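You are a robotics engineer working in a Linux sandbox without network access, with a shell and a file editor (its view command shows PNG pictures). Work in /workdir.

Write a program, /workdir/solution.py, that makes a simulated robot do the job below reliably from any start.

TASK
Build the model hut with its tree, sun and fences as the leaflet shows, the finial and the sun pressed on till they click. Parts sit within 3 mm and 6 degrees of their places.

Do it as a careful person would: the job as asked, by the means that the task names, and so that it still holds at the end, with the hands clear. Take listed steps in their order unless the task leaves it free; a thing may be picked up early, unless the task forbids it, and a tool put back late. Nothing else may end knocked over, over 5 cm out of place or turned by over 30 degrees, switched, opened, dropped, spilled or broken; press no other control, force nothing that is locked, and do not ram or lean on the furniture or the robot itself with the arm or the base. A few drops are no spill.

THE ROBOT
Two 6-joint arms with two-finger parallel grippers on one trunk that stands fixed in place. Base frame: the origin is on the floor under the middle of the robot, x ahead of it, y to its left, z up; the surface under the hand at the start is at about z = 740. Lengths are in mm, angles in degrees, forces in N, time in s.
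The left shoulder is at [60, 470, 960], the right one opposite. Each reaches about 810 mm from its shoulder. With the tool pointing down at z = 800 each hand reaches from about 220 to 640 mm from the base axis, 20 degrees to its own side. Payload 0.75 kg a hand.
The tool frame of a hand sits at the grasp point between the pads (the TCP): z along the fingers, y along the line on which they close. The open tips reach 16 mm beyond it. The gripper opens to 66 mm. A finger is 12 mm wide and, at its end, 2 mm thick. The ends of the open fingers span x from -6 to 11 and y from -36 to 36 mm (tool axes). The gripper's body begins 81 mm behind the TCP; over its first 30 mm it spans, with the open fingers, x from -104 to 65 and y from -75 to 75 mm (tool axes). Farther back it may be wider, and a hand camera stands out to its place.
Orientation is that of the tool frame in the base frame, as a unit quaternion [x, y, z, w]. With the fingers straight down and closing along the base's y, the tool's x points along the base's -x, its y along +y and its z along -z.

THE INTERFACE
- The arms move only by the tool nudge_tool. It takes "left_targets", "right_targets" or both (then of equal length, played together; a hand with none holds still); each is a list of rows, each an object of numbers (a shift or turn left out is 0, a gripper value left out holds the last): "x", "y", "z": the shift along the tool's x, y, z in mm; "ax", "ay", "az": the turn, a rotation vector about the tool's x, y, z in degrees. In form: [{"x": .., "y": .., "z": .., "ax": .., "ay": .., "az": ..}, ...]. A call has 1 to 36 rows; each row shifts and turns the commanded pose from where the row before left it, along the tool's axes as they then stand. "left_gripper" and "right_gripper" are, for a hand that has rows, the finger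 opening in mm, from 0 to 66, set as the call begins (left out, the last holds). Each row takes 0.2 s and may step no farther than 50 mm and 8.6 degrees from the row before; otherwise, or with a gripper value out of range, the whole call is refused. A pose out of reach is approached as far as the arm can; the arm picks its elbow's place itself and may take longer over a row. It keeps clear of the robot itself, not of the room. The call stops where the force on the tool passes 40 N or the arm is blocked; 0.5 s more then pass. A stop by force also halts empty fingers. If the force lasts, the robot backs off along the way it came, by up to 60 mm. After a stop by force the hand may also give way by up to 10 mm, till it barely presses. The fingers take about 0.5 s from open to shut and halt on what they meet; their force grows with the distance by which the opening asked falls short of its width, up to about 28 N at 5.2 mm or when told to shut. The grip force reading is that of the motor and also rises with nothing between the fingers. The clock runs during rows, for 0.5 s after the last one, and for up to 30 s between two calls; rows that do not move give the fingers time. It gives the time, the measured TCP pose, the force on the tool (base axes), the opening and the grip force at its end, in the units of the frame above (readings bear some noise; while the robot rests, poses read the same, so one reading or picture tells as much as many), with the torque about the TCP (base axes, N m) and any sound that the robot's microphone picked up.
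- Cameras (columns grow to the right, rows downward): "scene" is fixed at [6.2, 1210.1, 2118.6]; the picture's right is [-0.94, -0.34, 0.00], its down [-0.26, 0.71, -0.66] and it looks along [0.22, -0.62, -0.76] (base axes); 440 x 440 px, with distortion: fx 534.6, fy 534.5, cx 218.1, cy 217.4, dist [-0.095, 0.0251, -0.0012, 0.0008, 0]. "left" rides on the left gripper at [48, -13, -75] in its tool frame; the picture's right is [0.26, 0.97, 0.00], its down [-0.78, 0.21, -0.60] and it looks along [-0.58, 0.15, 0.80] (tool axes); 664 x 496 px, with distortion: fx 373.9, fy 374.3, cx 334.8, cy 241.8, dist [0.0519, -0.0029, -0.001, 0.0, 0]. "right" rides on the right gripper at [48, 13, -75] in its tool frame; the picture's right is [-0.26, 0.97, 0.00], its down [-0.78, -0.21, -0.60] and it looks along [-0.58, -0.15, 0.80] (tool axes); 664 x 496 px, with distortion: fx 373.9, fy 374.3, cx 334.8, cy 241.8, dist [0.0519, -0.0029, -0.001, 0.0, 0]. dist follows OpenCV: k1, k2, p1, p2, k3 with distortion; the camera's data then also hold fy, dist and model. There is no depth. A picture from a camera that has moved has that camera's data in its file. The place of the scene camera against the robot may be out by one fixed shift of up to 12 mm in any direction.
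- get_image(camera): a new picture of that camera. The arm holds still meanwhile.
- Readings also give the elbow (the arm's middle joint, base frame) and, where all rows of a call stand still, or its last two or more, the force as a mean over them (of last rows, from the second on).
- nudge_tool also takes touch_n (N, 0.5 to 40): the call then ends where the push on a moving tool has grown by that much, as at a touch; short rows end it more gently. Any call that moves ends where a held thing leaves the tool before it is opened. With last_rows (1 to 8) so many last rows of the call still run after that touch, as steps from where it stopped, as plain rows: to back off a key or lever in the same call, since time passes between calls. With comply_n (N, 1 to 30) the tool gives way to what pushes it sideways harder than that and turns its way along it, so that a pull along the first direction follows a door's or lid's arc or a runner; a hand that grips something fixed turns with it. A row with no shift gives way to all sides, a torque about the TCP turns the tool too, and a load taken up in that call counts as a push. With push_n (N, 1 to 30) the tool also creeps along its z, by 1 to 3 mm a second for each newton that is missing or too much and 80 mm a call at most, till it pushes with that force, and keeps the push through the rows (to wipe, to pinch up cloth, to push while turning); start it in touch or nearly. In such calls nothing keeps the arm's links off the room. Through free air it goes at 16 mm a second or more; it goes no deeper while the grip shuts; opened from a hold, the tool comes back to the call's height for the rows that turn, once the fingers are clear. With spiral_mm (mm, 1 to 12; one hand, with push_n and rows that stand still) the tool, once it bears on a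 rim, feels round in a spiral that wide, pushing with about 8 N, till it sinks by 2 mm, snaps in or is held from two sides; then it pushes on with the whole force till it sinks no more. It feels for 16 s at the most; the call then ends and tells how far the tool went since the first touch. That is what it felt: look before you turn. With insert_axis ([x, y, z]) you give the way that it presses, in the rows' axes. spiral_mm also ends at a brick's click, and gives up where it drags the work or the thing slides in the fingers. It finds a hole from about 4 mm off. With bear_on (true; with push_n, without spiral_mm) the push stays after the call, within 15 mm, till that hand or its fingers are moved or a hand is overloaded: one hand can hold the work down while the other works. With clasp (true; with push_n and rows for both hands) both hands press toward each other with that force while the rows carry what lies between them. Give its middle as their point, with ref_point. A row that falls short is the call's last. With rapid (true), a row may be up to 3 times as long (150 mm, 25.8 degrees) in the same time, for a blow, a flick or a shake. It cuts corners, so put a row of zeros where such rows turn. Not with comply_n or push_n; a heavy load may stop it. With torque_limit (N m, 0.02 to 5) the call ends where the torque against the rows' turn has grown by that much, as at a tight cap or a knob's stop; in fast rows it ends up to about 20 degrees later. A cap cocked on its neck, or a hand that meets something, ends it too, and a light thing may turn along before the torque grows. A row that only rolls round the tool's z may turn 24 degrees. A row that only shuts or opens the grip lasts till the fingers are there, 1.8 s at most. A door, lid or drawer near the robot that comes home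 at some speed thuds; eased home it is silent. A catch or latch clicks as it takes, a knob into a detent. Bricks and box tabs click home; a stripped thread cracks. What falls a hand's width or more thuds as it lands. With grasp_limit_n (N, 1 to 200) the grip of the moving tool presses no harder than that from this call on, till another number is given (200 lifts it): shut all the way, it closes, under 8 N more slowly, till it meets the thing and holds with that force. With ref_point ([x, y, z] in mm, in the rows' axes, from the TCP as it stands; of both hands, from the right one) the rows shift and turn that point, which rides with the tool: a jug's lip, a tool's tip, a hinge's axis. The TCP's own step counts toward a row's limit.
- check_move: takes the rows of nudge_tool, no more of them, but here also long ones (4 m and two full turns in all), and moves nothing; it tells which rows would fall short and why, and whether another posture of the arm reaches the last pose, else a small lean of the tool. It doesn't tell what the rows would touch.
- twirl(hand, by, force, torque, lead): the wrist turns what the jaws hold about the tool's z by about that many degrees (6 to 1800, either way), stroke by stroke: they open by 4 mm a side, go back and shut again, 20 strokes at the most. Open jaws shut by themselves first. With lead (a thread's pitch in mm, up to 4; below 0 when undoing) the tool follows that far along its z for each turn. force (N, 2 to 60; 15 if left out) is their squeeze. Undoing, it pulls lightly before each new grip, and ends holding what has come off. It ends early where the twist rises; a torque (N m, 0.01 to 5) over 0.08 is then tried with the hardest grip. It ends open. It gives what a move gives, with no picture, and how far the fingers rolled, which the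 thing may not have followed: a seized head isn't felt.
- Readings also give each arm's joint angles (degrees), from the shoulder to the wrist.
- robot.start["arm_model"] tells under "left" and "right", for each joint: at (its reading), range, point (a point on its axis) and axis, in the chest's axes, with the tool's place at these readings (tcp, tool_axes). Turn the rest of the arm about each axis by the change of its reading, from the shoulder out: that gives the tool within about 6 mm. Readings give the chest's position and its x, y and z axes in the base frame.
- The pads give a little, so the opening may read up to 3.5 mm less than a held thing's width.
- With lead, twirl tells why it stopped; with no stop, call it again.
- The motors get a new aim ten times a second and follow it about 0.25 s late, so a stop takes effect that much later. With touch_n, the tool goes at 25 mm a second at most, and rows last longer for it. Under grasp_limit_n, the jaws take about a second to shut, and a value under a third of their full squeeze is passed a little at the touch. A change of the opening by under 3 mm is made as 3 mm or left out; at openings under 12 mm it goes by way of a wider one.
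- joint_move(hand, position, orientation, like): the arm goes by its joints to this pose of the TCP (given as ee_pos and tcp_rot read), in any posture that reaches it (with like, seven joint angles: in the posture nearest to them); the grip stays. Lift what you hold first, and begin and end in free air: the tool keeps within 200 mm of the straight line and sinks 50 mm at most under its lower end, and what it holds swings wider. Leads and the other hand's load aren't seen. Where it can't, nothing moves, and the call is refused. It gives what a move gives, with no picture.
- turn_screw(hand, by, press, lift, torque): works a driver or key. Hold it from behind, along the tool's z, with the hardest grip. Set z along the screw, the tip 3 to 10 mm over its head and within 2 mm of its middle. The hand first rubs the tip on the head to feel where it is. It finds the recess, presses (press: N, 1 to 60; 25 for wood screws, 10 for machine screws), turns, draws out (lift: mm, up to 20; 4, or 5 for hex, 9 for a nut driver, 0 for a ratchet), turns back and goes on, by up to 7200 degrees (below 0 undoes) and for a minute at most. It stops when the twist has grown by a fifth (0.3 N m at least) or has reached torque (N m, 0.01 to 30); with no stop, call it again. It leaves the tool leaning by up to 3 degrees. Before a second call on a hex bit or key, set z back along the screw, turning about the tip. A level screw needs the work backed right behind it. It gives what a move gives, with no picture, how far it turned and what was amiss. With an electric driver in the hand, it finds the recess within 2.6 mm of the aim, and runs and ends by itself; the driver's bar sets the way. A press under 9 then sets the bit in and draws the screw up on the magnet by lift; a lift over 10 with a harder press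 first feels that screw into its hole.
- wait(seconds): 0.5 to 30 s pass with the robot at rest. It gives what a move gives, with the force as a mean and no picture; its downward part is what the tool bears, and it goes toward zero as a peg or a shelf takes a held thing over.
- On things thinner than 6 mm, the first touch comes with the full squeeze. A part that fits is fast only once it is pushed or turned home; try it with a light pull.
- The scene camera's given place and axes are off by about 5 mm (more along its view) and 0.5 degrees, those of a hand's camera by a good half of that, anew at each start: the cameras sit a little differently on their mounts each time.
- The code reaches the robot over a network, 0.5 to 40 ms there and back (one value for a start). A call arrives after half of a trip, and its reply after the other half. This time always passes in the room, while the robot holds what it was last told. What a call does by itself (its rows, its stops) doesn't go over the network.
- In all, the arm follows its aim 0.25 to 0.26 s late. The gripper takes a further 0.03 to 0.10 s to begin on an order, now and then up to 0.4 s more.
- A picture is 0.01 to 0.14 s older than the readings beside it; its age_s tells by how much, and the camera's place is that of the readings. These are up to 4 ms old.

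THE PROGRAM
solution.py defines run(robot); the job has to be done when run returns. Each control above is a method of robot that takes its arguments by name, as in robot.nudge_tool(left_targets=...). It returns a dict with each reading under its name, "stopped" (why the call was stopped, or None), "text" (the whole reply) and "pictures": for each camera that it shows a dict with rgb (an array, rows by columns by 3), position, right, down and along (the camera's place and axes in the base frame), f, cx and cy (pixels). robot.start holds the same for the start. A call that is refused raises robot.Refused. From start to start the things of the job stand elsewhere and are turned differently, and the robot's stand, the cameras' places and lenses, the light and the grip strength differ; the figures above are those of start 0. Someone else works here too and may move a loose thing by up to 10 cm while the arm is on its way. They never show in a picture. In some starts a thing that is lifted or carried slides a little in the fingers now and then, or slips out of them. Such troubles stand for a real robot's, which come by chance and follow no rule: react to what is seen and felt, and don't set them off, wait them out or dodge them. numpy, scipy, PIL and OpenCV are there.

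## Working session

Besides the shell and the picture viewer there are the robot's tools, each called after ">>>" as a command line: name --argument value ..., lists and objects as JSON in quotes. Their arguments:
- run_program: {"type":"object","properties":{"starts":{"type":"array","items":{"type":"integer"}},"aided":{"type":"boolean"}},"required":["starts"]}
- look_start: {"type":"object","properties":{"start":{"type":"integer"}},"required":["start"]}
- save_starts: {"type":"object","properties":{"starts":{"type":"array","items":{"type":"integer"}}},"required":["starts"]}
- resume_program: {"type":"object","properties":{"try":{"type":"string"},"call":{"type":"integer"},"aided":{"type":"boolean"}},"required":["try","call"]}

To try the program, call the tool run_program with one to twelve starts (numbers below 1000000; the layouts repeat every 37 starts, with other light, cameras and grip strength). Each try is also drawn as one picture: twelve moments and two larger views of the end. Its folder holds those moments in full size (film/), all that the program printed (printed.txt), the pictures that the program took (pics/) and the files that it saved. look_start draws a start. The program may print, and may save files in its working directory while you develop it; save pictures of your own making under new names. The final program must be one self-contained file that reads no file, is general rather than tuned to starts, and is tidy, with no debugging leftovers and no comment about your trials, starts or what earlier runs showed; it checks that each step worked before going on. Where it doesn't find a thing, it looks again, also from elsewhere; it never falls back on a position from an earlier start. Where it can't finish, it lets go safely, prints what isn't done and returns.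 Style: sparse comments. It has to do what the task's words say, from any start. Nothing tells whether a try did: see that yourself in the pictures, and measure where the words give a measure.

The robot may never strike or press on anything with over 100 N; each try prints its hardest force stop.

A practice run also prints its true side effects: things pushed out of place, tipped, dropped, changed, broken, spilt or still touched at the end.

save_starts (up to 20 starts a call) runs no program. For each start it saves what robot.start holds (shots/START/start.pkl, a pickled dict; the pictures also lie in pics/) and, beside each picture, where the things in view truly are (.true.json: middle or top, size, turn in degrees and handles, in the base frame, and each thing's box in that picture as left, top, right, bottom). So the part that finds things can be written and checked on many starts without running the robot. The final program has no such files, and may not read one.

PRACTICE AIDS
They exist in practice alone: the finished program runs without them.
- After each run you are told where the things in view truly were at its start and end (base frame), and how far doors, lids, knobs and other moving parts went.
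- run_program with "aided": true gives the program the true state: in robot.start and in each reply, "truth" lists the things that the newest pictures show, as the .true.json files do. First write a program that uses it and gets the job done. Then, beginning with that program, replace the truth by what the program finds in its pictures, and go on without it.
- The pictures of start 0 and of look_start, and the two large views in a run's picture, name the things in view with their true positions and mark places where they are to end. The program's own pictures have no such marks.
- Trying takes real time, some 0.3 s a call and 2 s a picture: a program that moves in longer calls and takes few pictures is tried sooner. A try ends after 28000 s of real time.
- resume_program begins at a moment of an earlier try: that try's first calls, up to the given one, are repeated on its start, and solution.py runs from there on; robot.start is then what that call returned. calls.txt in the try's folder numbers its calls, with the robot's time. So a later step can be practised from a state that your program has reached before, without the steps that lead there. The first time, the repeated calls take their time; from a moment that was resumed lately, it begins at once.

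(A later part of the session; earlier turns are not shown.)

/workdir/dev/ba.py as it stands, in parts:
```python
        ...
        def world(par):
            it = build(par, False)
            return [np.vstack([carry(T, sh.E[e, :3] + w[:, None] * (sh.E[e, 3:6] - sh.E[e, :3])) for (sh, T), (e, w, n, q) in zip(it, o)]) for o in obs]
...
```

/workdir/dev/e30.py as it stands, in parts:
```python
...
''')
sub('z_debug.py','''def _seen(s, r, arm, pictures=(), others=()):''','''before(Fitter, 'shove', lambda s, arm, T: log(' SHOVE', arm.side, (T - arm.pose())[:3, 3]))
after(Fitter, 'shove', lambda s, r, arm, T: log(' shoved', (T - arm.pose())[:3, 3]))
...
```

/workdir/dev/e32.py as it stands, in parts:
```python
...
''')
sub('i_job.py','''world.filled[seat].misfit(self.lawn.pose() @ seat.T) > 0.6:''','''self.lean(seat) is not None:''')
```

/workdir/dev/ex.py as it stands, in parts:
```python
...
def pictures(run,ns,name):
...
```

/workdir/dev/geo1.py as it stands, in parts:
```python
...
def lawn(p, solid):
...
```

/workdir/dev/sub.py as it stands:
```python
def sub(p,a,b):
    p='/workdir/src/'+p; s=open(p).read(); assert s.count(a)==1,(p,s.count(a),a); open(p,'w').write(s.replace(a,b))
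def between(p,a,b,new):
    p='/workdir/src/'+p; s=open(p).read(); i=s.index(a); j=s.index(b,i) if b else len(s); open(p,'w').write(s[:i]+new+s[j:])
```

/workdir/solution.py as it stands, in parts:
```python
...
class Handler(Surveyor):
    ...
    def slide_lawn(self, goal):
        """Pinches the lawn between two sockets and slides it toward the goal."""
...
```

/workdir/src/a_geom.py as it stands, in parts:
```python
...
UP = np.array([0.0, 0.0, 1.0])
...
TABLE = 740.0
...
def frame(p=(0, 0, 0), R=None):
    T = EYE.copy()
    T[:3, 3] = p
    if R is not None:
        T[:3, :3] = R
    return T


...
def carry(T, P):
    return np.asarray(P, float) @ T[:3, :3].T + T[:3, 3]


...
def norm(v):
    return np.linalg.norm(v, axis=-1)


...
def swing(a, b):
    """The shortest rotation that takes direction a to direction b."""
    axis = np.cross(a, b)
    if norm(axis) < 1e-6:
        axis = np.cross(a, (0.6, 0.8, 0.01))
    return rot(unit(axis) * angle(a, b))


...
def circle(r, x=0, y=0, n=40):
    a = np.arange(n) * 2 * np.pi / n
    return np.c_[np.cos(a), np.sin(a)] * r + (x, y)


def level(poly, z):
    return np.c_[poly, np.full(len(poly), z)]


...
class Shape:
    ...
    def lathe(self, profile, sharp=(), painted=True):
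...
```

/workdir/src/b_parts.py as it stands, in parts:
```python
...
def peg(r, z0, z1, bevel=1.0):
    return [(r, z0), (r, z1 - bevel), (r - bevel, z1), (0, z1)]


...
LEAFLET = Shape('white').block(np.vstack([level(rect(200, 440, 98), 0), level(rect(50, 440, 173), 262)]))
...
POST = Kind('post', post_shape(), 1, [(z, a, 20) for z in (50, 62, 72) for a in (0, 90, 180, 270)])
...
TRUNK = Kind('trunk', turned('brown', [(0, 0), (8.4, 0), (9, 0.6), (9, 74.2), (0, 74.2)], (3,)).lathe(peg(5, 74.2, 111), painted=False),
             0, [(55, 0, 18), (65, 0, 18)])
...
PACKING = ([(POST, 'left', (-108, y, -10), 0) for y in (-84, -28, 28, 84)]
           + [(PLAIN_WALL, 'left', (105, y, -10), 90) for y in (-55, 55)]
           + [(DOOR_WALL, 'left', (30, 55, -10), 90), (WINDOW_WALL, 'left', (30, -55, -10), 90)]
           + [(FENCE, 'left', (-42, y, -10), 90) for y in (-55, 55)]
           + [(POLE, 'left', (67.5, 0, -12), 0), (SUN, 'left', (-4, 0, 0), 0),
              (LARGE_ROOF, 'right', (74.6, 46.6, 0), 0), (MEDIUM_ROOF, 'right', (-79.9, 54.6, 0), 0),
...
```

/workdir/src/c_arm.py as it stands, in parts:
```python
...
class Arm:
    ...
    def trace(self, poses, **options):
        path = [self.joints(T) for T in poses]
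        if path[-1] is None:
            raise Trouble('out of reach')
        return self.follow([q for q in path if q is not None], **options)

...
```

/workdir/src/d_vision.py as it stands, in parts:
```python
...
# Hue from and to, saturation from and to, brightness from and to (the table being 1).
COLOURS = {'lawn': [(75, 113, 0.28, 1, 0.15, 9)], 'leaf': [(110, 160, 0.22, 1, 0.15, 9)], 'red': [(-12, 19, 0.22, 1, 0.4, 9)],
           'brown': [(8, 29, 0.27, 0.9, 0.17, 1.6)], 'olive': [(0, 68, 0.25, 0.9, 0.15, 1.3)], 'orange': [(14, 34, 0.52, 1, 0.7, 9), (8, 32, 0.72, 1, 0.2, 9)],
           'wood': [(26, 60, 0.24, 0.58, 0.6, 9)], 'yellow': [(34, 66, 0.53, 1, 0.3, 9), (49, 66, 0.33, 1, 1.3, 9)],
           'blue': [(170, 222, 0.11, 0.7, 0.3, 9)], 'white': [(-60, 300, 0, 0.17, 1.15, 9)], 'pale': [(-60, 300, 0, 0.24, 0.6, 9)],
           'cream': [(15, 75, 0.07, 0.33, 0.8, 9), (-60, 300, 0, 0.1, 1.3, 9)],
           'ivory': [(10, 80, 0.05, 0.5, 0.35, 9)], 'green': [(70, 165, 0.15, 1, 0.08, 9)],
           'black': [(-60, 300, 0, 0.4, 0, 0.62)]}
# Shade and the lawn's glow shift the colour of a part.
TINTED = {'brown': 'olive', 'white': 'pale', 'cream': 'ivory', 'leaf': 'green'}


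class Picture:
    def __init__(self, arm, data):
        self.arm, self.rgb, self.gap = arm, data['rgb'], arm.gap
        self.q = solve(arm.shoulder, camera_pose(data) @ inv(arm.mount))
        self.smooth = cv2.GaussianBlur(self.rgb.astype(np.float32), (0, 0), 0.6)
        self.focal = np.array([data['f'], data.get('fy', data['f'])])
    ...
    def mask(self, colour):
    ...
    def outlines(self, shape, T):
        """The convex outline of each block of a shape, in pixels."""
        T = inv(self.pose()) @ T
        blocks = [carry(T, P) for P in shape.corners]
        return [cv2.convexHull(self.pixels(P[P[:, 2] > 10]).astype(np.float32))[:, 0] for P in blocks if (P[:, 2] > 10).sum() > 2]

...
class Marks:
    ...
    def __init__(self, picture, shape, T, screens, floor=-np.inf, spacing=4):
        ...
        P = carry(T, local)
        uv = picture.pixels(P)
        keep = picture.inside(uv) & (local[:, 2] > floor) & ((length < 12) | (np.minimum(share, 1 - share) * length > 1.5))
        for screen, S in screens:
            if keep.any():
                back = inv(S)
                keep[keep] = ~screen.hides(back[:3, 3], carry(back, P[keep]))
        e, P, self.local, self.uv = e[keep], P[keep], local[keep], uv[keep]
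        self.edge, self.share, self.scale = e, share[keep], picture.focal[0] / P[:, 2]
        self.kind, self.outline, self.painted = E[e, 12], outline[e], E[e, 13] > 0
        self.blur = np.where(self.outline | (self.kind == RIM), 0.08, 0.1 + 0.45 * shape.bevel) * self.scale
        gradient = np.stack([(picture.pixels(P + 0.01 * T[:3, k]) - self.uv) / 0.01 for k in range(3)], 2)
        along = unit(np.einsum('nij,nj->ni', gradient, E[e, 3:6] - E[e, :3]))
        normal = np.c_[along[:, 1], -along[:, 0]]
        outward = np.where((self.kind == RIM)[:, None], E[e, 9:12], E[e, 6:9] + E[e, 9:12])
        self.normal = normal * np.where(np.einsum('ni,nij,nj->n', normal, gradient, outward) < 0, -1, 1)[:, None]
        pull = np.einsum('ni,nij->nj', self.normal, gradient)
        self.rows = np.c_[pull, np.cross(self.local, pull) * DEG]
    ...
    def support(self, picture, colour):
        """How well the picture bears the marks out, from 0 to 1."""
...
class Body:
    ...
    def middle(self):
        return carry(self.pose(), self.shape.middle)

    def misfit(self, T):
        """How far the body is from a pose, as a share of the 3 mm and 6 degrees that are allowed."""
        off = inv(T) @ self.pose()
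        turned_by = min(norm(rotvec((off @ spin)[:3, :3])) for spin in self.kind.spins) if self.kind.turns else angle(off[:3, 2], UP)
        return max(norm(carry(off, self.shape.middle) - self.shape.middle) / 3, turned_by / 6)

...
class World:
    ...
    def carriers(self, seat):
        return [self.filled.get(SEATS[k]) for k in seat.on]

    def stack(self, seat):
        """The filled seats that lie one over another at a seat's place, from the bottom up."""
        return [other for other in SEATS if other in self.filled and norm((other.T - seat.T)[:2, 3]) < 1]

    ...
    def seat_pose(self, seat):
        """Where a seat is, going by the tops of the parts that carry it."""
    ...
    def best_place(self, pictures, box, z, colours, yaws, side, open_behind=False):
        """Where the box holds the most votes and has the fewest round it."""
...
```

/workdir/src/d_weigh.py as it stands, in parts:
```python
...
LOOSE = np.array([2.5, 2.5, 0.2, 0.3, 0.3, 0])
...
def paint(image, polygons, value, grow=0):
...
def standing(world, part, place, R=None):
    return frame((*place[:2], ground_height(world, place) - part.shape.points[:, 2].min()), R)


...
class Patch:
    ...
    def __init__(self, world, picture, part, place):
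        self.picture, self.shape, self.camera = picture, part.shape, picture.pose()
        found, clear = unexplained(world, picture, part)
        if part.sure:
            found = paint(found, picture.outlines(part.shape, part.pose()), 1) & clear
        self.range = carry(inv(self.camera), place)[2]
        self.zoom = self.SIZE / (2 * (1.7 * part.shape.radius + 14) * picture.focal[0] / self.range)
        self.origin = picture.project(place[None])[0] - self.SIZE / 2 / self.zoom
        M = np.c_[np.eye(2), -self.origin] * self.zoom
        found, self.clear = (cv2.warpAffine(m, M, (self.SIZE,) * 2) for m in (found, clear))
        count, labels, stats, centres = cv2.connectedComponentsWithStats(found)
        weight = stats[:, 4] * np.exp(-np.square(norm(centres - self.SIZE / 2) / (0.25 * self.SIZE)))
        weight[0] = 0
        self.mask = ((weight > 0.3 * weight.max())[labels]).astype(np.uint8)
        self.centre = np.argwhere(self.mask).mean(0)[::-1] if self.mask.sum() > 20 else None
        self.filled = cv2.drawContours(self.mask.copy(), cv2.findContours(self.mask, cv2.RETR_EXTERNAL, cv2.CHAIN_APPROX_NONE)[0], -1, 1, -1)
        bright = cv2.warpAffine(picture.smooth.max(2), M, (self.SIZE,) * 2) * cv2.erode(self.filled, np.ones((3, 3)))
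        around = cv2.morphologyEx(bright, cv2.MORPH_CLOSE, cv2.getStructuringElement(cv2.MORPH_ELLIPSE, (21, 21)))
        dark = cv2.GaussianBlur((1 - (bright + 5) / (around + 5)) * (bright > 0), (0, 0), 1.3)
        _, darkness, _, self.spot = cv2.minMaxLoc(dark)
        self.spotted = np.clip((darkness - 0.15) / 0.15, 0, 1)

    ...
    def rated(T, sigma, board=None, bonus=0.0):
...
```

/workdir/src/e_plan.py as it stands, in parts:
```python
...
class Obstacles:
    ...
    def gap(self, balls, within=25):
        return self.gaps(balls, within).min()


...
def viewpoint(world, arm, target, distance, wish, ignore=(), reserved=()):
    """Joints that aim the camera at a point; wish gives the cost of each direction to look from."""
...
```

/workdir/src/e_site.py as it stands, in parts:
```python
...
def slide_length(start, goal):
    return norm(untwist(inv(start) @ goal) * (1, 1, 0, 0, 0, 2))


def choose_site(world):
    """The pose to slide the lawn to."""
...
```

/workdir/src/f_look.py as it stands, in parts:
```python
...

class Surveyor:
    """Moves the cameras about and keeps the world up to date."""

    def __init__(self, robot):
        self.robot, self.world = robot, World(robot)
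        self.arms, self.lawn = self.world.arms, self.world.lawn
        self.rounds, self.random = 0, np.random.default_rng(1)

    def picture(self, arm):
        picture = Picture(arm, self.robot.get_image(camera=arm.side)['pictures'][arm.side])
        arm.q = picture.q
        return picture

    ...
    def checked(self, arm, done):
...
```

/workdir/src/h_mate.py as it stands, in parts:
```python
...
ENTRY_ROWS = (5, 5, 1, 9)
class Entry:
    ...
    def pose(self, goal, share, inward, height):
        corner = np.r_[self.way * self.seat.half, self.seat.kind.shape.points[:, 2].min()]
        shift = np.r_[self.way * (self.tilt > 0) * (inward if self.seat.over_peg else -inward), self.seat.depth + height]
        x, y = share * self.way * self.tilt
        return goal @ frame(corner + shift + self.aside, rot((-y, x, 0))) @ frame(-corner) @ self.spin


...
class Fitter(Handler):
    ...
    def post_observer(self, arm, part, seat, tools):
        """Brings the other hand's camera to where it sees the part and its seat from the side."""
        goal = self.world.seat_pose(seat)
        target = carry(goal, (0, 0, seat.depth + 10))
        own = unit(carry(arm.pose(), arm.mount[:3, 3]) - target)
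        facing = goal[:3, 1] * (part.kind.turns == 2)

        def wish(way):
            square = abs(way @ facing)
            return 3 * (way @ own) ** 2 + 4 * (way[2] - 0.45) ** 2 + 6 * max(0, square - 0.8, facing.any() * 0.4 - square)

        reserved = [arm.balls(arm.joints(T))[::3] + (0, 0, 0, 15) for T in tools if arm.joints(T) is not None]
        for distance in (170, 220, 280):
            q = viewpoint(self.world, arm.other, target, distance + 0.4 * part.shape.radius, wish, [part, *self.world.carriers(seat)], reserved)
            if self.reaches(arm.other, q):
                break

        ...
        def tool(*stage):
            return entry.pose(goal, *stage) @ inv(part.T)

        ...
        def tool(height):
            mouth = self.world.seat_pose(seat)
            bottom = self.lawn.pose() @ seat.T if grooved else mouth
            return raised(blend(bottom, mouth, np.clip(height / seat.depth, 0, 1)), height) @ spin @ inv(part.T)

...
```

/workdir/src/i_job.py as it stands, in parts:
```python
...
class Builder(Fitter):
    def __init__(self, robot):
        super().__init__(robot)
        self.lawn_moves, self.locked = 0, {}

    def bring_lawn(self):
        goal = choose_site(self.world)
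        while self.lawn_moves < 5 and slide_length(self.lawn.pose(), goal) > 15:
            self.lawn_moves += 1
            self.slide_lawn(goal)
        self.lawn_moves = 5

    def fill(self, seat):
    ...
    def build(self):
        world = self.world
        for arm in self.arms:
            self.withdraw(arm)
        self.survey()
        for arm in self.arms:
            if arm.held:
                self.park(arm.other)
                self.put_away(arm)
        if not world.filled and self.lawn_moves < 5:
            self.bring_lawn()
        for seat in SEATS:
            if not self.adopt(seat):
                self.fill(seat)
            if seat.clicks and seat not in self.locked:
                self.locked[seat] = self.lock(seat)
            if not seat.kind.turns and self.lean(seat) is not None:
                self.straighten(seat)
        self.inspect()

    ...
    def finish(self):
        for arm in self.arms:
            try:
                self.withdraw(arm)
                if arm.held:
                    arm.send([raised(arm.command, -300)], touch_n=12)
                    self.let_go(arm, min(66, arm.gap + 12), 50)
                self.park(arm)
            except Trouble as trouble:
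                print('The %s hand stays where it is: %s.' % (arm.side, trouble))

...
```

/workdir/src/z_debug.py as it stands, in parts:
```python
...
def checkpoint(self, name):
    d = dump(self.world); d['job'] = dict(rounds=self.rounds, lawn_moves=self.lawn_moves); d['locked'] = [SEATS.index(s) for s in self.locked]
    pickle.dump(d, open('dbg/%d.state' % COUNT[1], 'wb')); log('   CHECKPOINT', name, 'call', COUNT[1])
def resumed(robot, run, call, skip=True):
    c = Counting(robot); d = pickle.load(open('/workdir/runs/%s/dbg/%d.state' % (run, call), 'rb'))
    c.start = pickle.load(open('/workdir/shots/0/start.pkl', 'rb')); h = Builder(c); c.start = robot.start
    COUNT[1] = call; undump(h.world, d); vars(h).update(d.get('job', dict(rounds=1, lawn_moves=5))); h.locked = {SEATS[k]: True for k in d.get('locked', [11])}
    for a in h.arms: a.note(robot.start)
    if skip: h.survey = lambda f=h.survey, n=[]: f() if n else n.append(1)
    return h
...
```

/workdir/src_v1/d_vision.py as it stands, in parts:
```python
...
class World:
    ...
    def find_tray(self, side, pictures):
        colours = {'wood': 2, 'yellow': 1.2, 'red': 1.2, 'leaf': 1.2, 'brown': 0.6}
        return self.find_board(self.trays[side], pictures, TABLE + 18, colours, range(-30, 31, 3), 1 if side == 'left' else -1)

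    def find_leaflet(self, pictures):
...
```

```bash
cd /workdir; cp -r src src_bak_030; awk 'length>135 {print FILENAME":"FNR": "length": "$0}' src/[a-s]_*.py; cat dev/sub.py
```

```text
src/a_geom.py:165: 136:         grid = np.stack(np.meshgrid(*[np.linspace(a, b, int((b - a) / 14) + 2) for a, b in zip(P.min(0), P.max(0))]), -1).reshape(-1, 3)
src/b_parts.py:82: 155: SMALL_ROOF = Kind('small roof', turned('red', [(0, 0), (51.2, 0), (51.5, 1), (47.1, 5), (40.5, 10), (32.3, 14), (23, 17), (10, 19.5), (0, 20)], (1,), 12.4)
src/b_parts.py:88: 136: TRUNK = Kind('trunk', turned('brown', [(0, 0), (8.4, 0), (9, 0.6), (9, 74.2), (0, 74.2)], (3,)).lathe(peg(5, 74.2, 111), painted=False),
src/b_parts.py:90: 146: LARGE_CROWN = Kind('large crown', turned('leaf', [(0, 0), (19, 0), (26.4, 2), (27.8, 8), (27.8, 14), (26.7, 20.7), (5.8, 22), (0, 22)], (5,), 5.3)
src/b_parts.py:92: 150: SMALL_CROWN = Kind('small crown', turned('leaf', [(0, 0), (17, 0), (20, 1.7), (21, 4.5), (21, 13.5), (17.2, 21.7), (8.1, 26.6), (0, 27.3)], (), 5.35),
src/b_parts.py:120: 137: SEATS = ([Seat(POST, HUT + at, -12, yaw, 12, 10, 7) for at, yaw in (((-42, 42), 0), ((42, 42), -90), ((-42, -42), 90), ((42, -42), 180))]
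src/c_arm.py:207: 152:             reading, (position, orientation, joints) = self.reading, (self.reply[self.side + name] for name in ('_ee_pos', '_tcp_rot', '_joint angles'))
src/d_vision.py:5: 159:            'brown': [(8, 29, 0.27, 0.9, 0.17, 1.6)], 'olive': [(0, 68, 0.25, 0.9, 0.15, 1.3)], 'orange': [(14, 34, 0.52, 1, 0.7, 9), (8, 32, 0.72, 1, 0.2, 9)],
src/d_vision.py:55: 138:         plain = (P[:, 0] > 320) & (P[:, 0] < 950) & (np.abs(P[:, 1]) < 680) & (top > 72) & (top < 225) & (np.ptp(rgb, axis=1) < 0.2 * top)
src/d_vision.py:66: 153:             self.masks[colour] = np.max([cv2.inRange(self.hsv, box[::2].copy(), box[1::2].copy()) for box in np.array(COLOURS[colour], float)], 0) // 255
src/d_vision.py:268: 148:         homes = [(self.trays[tray].pose() @ frame(at, rz(yaw)), self.trays[tray]) for kind, tray, at, yaw in PACKING if kind is part.kind and at[2]]
src/d_vision.py:270: 150:         return [(T, board) for T, board in homes if not any(b.sure and b is not part and b.kind is part.kind and b.misfit(T) < 2 for b in self.parts)]
src/d_vision.py:449: 139:             search = TABLE + 18, {'wood': 2, 'yellow': 1.2, 'red': 1.2, 'leaf': 1.2, 'brown': 0.6}, range(-30, 31, 3), pictures[0].arm.sign
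src/d_vision.py:461: 136:         self.leaflet = LEAFLET, self.best_place(pictures, np.array([0, -216, 24, 216]), TABLE, {'white': 2}, range(-20, 21, 2), 0, True)
src/d_weigh.py:98: 141:         self.filled = cv2.drawContours(self.mask.copy(), cv2.findContours(self.mask, cv2.RETR_EXTERNAL, cv2.CHAIN_APPROX_NONE)[0], -1, 1, -1)
src/d_weigh.py:114: 142:         drawn = paint(np.zeros_like(self.mask), [(P - self.origin) * self.zoom for P in self.picture.outlines(self.shape, T)], 1) & self.clear
src/d_weigh.py:162: 145:     fits.append(rated(standing(world, part, middle, swing(T[:3, 2], UP) @ T[:3, :3]), LOOSE + (0, 0, 1, 0, 0, 5 * bool(kind.turns)), None, 0.08))
src/e_plan.py:34: 145:         gaps = [shape.distance(moved(back, balls), within) if close else within for (shape, back), close in zip(self.things, near(self.spheres))]
src/e_site.py:29: 138:             reach = np.sqrt((sites[:, :1] + c * x - s * y - arm.shoulder[0]) ** 2 + (sites[:, 1:2] + s * x + c * y - arm.shoulder[1]) ** 2
src/e_site.py:99: 143:     holes = [carry(world.lawn.pose(), np.vstack(np.linspace(rims[:, :3], rims[:, 3:6], 6)))] * bool(kind.turns or norm(foot[:, :2]).max() < 15)
src/e_site.py:103: 149:     foot, body = (np.vstack([P + step for step in level(circle(r, n=8), 0)]) for P, r in ((foot, 16 if kind is SUN else 7), (part.shape.points, 14)))
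src/e_site.py:128: 136:         if kind in (POST, TRUNK) and others.gap(np.array([[*mouth[:3, 3], width / 2]])) > 8 and norm(mouth[:3, 3] - part.middle()) > 30:
src/f_look.py:8: 142: OVERVIEW = {'left': [(70, 430, -5, 0), (70, 380, 0, -45), (240, 380, -20, 30), (400, 400, -25, 0), (400, 380, -15, 60), (560, 380, -20, -40)],
src/f_look.py:9: 148:             'right': [(70, 400, 10, 0), (70, 340, 25, 45), (-100, 380, -10, -30), (-270, 400, -25, 0), (-270, 380, -15, -60), (-430, 380, -20, 40)]}
src/f_look.py:163: 136:         """Fits a part, and those that carry its seat, which may have shifted a little or else a good deal; gives the part's support."""
src/h_mate.py:66: 144:             q = viewpoint(self.world, arm.other, target, distance + 0.4 * part.shape.radius, wish, [part, *self.world.carriers(seat)], reserved)
src/h_mate.py:83: 138:         self.checked(arm, arm.trace([tool(*stage) for stage in (stages if entry.tilt.any() else stages[:ENTRY_ROWS[0]])], lead=0, rest=1))
src/h_mate.py:106: 136:                 self.checked(arm, arm.trace([frame(step) @ tool(height - 1) for step in level(circle(1.5, n=6), 0)], lead=lead, rest=1))
src/h_mate.py:146: 138:             if part.kind is seat.kind and part.sure and seat not in world.filled and part.misfit(world.seat_pose(seat)) < 1 + seat.clicks:
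def sub(p,a,b):
    p='/workdir/src/'+p; s=open(p).read(); assert s.count(a)==1,(p,s.count(a),a); open(p,'w').write(s.replace(a,b))
def between(p,a,b,new):
    p='/workdir/src/'+p; s=open(p).read(); i=s.index(a); j=s.index(b,i) if b else len(s); open(p,'w').write(s[:i]+new+s[j:])
```

```bash
cd /workdir/dev; cat > tidy1.py <<'EOF'
from sub import *
sub('a_geom.py', """        grid = np.stack(np.meshgrid(*[np.linspace(a, b, int((b - a) / 14) + 2) for a, b in zip(P.min(0), P.max(0))]), -1).reshape(-1, 3)
""", """        ticks = [np.linspace(a, b, int((b - a) / 14) + 2) for a, b in zip(P.min(0), P.max(0))]
        grid = np.stack(np.meshgrid(*ticks), -1).reshape(-1, 3)
""")
sub('b_parts.py', """(47.1, 5), (40.5, 10), (32.3, 14), (23, 17), (10, 19.5), (0, 20)], (1,), 12.4)""",
 """(47.1, 5), (40.5, 10), (32.3, 14), (23, 17),
                                               (10, 19.5), (0, 20)], (1,), 12.4)""")
sub('b_parts.py', """(0, 74.2)], (3,)).lathe(peg(5, 74.2, 111), painted=False),
             0, [(55""", """(0, 74.2)], (3,))
             .lathe(peg(5, 74.2, 111), painted=False), 0, [(55""")
sub('b_parts.py', """(27.8, 14), (26.7, 20.7), (5.8, 22), (0, 22)], (5,), 5.3)""", """(27.8, 14), (26.7, 20.7),
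                                                  (5.8, 22), (0, 22)], (5,), 5.3)""")
sub('b_parts.py', """(21, 13.5), (17.2, 21.7), (8.1, 26.6), (0, 27.3)], (), 5.35),""", """(21, 13.5), (17.2, 21.7),
                                                  (8.1, 26.6), (0, 27.3)], (), 5.35),""")
sub('b_parts.py', """12, 10, 7) for at, yaw in""", """12, 10, 7)
          for at, yaw in""")
sub('c_arm.py', """            reading, (position, orientation, joints) = self.reading, (self.reply[self.side + name] for name in ('_ee_pos', '_tcp_rot', '_joint angles'))
""", """            reading = self.reading
            position, orientation, joints = (self.reply[self.side + name] for name in ('_ee_pos', '_tcp_rot', '_joint angles'))
""")
between('d_vision.py', "COLOURS = {", "# Shade and", """COLOURS = {'lawn': [(75, 113, 0.28, 1, 0.15, 9)],
           'leaf': [(110, 160, 0.22, 1, 0.15, 9)],
           'green': [(70, 165, 0.15, 1, 0.08, 9)],
           'red': [(-12, 19, 0.22, 1, 0.4, 9)],
           'brown': [(8, 29, 0.27, 0.9, 0.17, 1.6)],
           'olive': [(0, 68, 0.25, 0.9, 0.15, 1.3)],
           'orange': [(14, 34, 0.52, 1, 0.7, 9), (8, 32, 0.72, 1, 0.2, 9)],
           'wood': [(26, 60, 0.24, 0.58, 0.6, 9)],
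           'yellow': [(34, 66, 0.53, 1, 0.3, 9), (49, 66, 0.33, 1, 1.3, 9)],
           'blue': [(170, 222, 0.11, 0.7, 0.3, 9)],
           'white': [(-60, 300, 0, 0.17, 1.15, 9)],
           'pale': [(-60, 300, 0, 0.24, 0.6, 9)],
           'cream': [(15, 75, 0.07, 0.33, 0.8, 9), (-60, 300, 0, 0.1, 1.3, 9)],
           'ivory': [(10, 80, 0.05, 0.5, 0.35, 9)],
           'black': [(-60, 300, 0, 0.4, 0, 0.62)]}
""")
sub('d_vision.py', """        plain = (P[:, 0] > 320) & (P[:, 0] < 950) & (np.abs(P[:, 1]) < 680) & (top > 72) & (top < 225) & (np.ptp(rgb, axis=1) < 0.2 * top)
        return rgb[plain]
""", """        on_table = (P[:, 0] > 320) & (P[:, 0] < 950) & (np.abs(P[:, 1]) < 680)
        return rgb[on_table & (top > 72) & (top < 225) & (np.ptp(rgb, axis=1) < 0.2 * top)]
""")
sub('d_vision.py', """            self.masks[colour] = np.max([cv2.inRange(self.hsv, box[::2].copy(), box[1::2].copy()) for box in np.array(COLOURS[colour], float)], 0) // 255
""", """            boxes = np.array(COLOURS[colour], float)
            self.masks[colour] = np.max([cv2.inRange(self.hsv, box[::2].copy(), box[1::2].copy()) for box in boxes], 0) // 255
""")
sub('d_vision.py', "        self.edge, self.share, self.scale = e, share[keep], picture.focal[0] / P[:, 2]\n", "        self.scale = picture.focal[0] / P[:, 2]\n")
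sub('d_vision.py', """self.trays[tray]) for kind, tray, at, yaw in PACKING if""", """self.trays[tray])
                 for kind, tray, at, yaw in PACKING if""")
sub('d_vision.py', """        return [(T, board) for T, board in homes if not any(b.sure and b is not part and b.kind is part.kind and b.misfit(T) < 2 for b in self.parts)]
""", """        twins = [b for b in self.parts if b.sure and b is not part and b.kind is part.kind]
        return [(T, board) for T, board in homes if not any(b.misfit(T) < 2 for b in twins)]
""")
sub('d_vision.py', """            search = TABLE + 18, {'wood': 2, 'yellow': 1.2, 'red': 1.2, 'leaf': 1.2, 'brown': 0.6}, range(-30, 31, 3), pictures[0].arm.sign
""", """            colours = {'wood': 2, 'yellow': 1.2, 'red': 1.2, 'leaf': 1.2, 'brown': 0.6}
            search = TABLE + 18, colours, range(-30, 31, 3), pictures[0].arm.sign
""")
sub('d_vision.py', """        self.leaflet = LEAFLET, self.best_place(pictures, np.array([0, -216, 24, 216]), TABLE, {'white': 2}, range(-20, 21, 2), 0, True)
""", """        front_strip = np.array([0, -216, 24, 216])
        self.leaflet = LEAFLET, self.best_place(pictures, front_strip, TABLE, {'white': 2}, range(-20, 21, 2), 0, True)
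""")
sub('d_weigh.py', "count, labels, stats", "_, labels, stats")
sub('d_weigh.py', """        self.filled = cv2.drawContours(self.mask.copy(), cv2.findContours(self.mask, cv2.RETR_EXTERNAL, cv2.CHAIN_APPROX_NONE)[0], -1, 1, -1)
""", """        contours, _ = cv2.findContours(self.mask, cv2.RETR_EXTERNAL, cv2.CHAIN_APPROX_NONE)
        self.filled = cv2.drawContours(self.mask.copy(), contours, -1, 1, -1)
""")
sub('d_weigh.py', """        drawn = paint(np.zeros_like(self.mask), [(P - self.origin) * self.zoom for P in self.picture.outlines(self.shape, T)], 1) & self.clear
""", """        outlines = [(P - self.origin) * self.zoom for P in self.picture.outlines(self.shape, T)]
        drawn = paint(np.zeros_like(self.mask), outlines, 1) & self.clear
""")
sub('d_weigh.py', """    fits.append(rated(standing(world, part, middle, swing(T[:3, 2], UP) @ T[:3, :3]), LOOSE + (0, 0, 1, 0, 0, 5 * bool(kind.turns)), None, 0.08))
""", """    upright = standing(world, part, middle, swing(T[:3, 2], UP) @ T[:3, :3])
    fits.append(rated(upright, LOOSE + (0, 0, 1, 0, 0, 5 * bool(kind.turns)), None, 0.08))
""")
sub('e_plan.py', "if close else within for (shape, back), close in", "if close else within\n                for (shape, back), close in")
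sub('e_site.py', """            reach = np.sqrt((sites[:, :1] + c * x - s * y - arm.shoulder[0]) ** 2 + (sites[:, 1:2] + s * x + c * y - arm.shoulder[1]) ** 2
""", """            reach = np.sqrt((sites[:, :1] + c * x - s * y - arm.shoulder[0]) ** 2
                            + (sites[:, 1:2] + s * x + c * y - arm.shoulder[1]) ** 2
""")
sub('e_site.py', """    holes = [carry(world.lawn.pose(), np.vstack(np.linspace(rims[:, :3], rims[:, 3:6], 6)))] * bool(kind.turns or norm(foot[:, :2]).max() < 15)
""", """    narrow = kind.turns or norm(foot[:, :2]).max() < 15
    holes = [carry(world.lawn.pose(), np.vstack(np.linspace(rims[:, :3], rims[:, 3:6], 6)))] if narrow else []
""")
sub('e_site.py', "level(circle(r, n=8), 0)]) for P, r in", "level(circle(r, n=8), 0)])\n                  for P, r in")
sub('e_site.py', """        if kind in (POST, TRUNK) and others.gap(np.array([[*mouth[:3, 3], width / 2]])) > 8 and norm(mouth[:3, 3] - part.middle()) > 30:
""", """        ball = np.array([[*mouth[:3, 3], width / 2]])
        if kind in (POST, TRUNK) and others.gap(ball) > 8 and norm(mouth[:3, 3] - part.middle()) > 30:
""")
between('f_look.py', "OVERVIEW = {", "\n\nclass Surveyor", """OVERVIEW = {'left': [(70, 430, -5, 0), (70, 380, 0, -45), (240, 380, -20, 30),
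                     (400, 400, -25, 0), (400, 380, -15, 60), (560, 380, -20, -40)],
            'right': [(70, 400, 10, 0), (70, 340, 25, 45), (-100, 380, -10, -30),
                      (-270, 400, -25, 0), (-270, 380, -15, -60), (-430, 380, -20, 40)]}
""")
sub('f_look.py', '"""Fits a part, and those that carry its seat, which may have shifted a little or else a good deal; gives the part\'s support."""',
    '"""Fits a part and those that carry its seat, allowing for wider shifts if need be; gives the part\'s support."""')
sub('h_mate.py', """        for distance in (170, 220, 280):
            q = viewpoint(self.world, arm.other, target, distance + 0.4 * part.shape.radius, wish, [part, *self.world.carriers(seat)], reserved)
""", """        watched = [part, *self.world.carriers(seat)]
        for distance in (170, 220, 280):
            q = viewpoint(self.world, arm.other, target, distance + 0.4 * part.shape.radius, wish, watched, reserved)
""")
sub('h_mate.py', """        self.checked(arm, arm.trace([tool(*stage) for stage in (stages if entry.tilt.any() else stages[:ENTRY_ROWS[0]])], lead=0, rest=1))
""", """        stages = stages if entry.tilt.any() else stages[:ENTRY_ROWS[0]]
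        self.checked(arm, arm.trace([tool(*stage) for stage in stages], lead=0, rest=1))
""")
sub('h_mate.py', """                self.checked(arm, arm.trace([frame(step) @ tool(height - 1) for step in level(circle(1.5, n=6), 0)], lead=lead, rest=1))
""", """                wriggle = [frame(step) @ tool(height - 1) for step in level(circle(1.5, n=6), 0)]
                self.checked(arm, arm.trace(wriggle, lead=lead, rest=1))
""")
sub('h_mate.py', """            if part.kind is seat.kind and part.sure and seat not in world.filled and part.misfit(world.seat_pose(seat)) < 1 + seat.clicks:
""", """            wanted = part.kind is seat.kind and part.sure and seat not in world.filled
            if wanted and part.misfit(world.seat_pose(seat)) < 1 + seat.clicks:
""")
sub('i_job.py', """        self.lawn_moves, self.locked = 0, {}
""", """        self.slides_left, self.locked = 5, {}
""")
sub('i_job.py', """        goal = choose_site(self.world)
        while self.lawn_moves < 5 and slide_length(self.lawn.pose(), goal) > 15:
            self.lawn_moves += 1
            self.slide_lawn(goal)
        self.lawn_moves = 5
""", """        \"\"\"Slides the lawn to where every seat is in reach.\"\"\"
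        goal = choose_site(self.world)
        while self.slides_left and slide_length(self.lawn.pose(), goal) > 15:
            self.slides_left -= 1
            self.slide_lawn(goal)
        self.slides_left = 0
""")
sub('i_job.py', "if not world.filled and self.lawn_moves < 5:", "if not world.filled and self.slides_left:")
sub('i_job.py', "except Trouble as trouble:\n                print('The %s hand", "except (Trouble, self.robot.Refused) as trouble:\n                print('The %s hand")
sub('z_debug.py', "lawn_moves=self.lawn_moves", "slides_left=self.slides_left")
sub('z_debug.py', "dict(rounds=1, lawn_moves=5))); h.locked", "dict(rounds=1, lawn_moves=5))); h.slides_left = d['job'].get('slides_left', 5 - d['job'].get('lawn_moves', 0)); h.locked")
EOF
PYTHONPATH=. python tidy1.py && cat > final.sh <<'EOF'
#!/bin/sh
cd /workdir; python - <<'PY'
import glob
open('solution.py','w').write('\n\n\n'.join(open(f).read().strip('\n') for f in sorted(glob.glob('src/[a-s]_*.py')))+'\n')
PY
python -m py_compile solution.py && python -c "import solution" && echo final built; wc solution.py
EOF
chmod +x final.sh; ./final.sh; cd ..; awk 'length>135' solution.py | wc -l; grep -n '#' solution.py | grep -v -- '-----' ; grep -n 'print\|open(' solution.py
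```

```text
final built
  2346  14701 115542 solution.py
0
335:# Where the kit's trays keep each part: kind, tray, place on the tray, yaw.
358:# In the order of the leaflet's steps.
381:# Friction lets a joint rest anywhere in a band round its command.
644:# Hue from and to, saturation from and to, brightness from and to (the table being 1).
660:# Shade and the lawn's glow shift the colour of a part.
717:            if colour == 'cream':  # It differs from the trays only by being paler than what is round it.
1667:# Where each camera aims across the table, from how far, and with what tilt and roll.
1820:        for _ in range(1 + (part.kind is SUN)):  # Glare can hide its flat face until its outline is known.
1977:        # One finger goes in first and is drawn against its socket's wall, which brings the other over its own.
2010:# The way in: share of the tilt, the leading corner's distance from the seat's wall, and its height over the mouth.
2322:                print('The %s hand stays where it is: %s.' % (arm.side, trouble))
2333:        print('Not done: %s.' % '; '.join(faults) if faults else 'The model is built.')
2343:            print('Looking again: %s.' % trouble)
```

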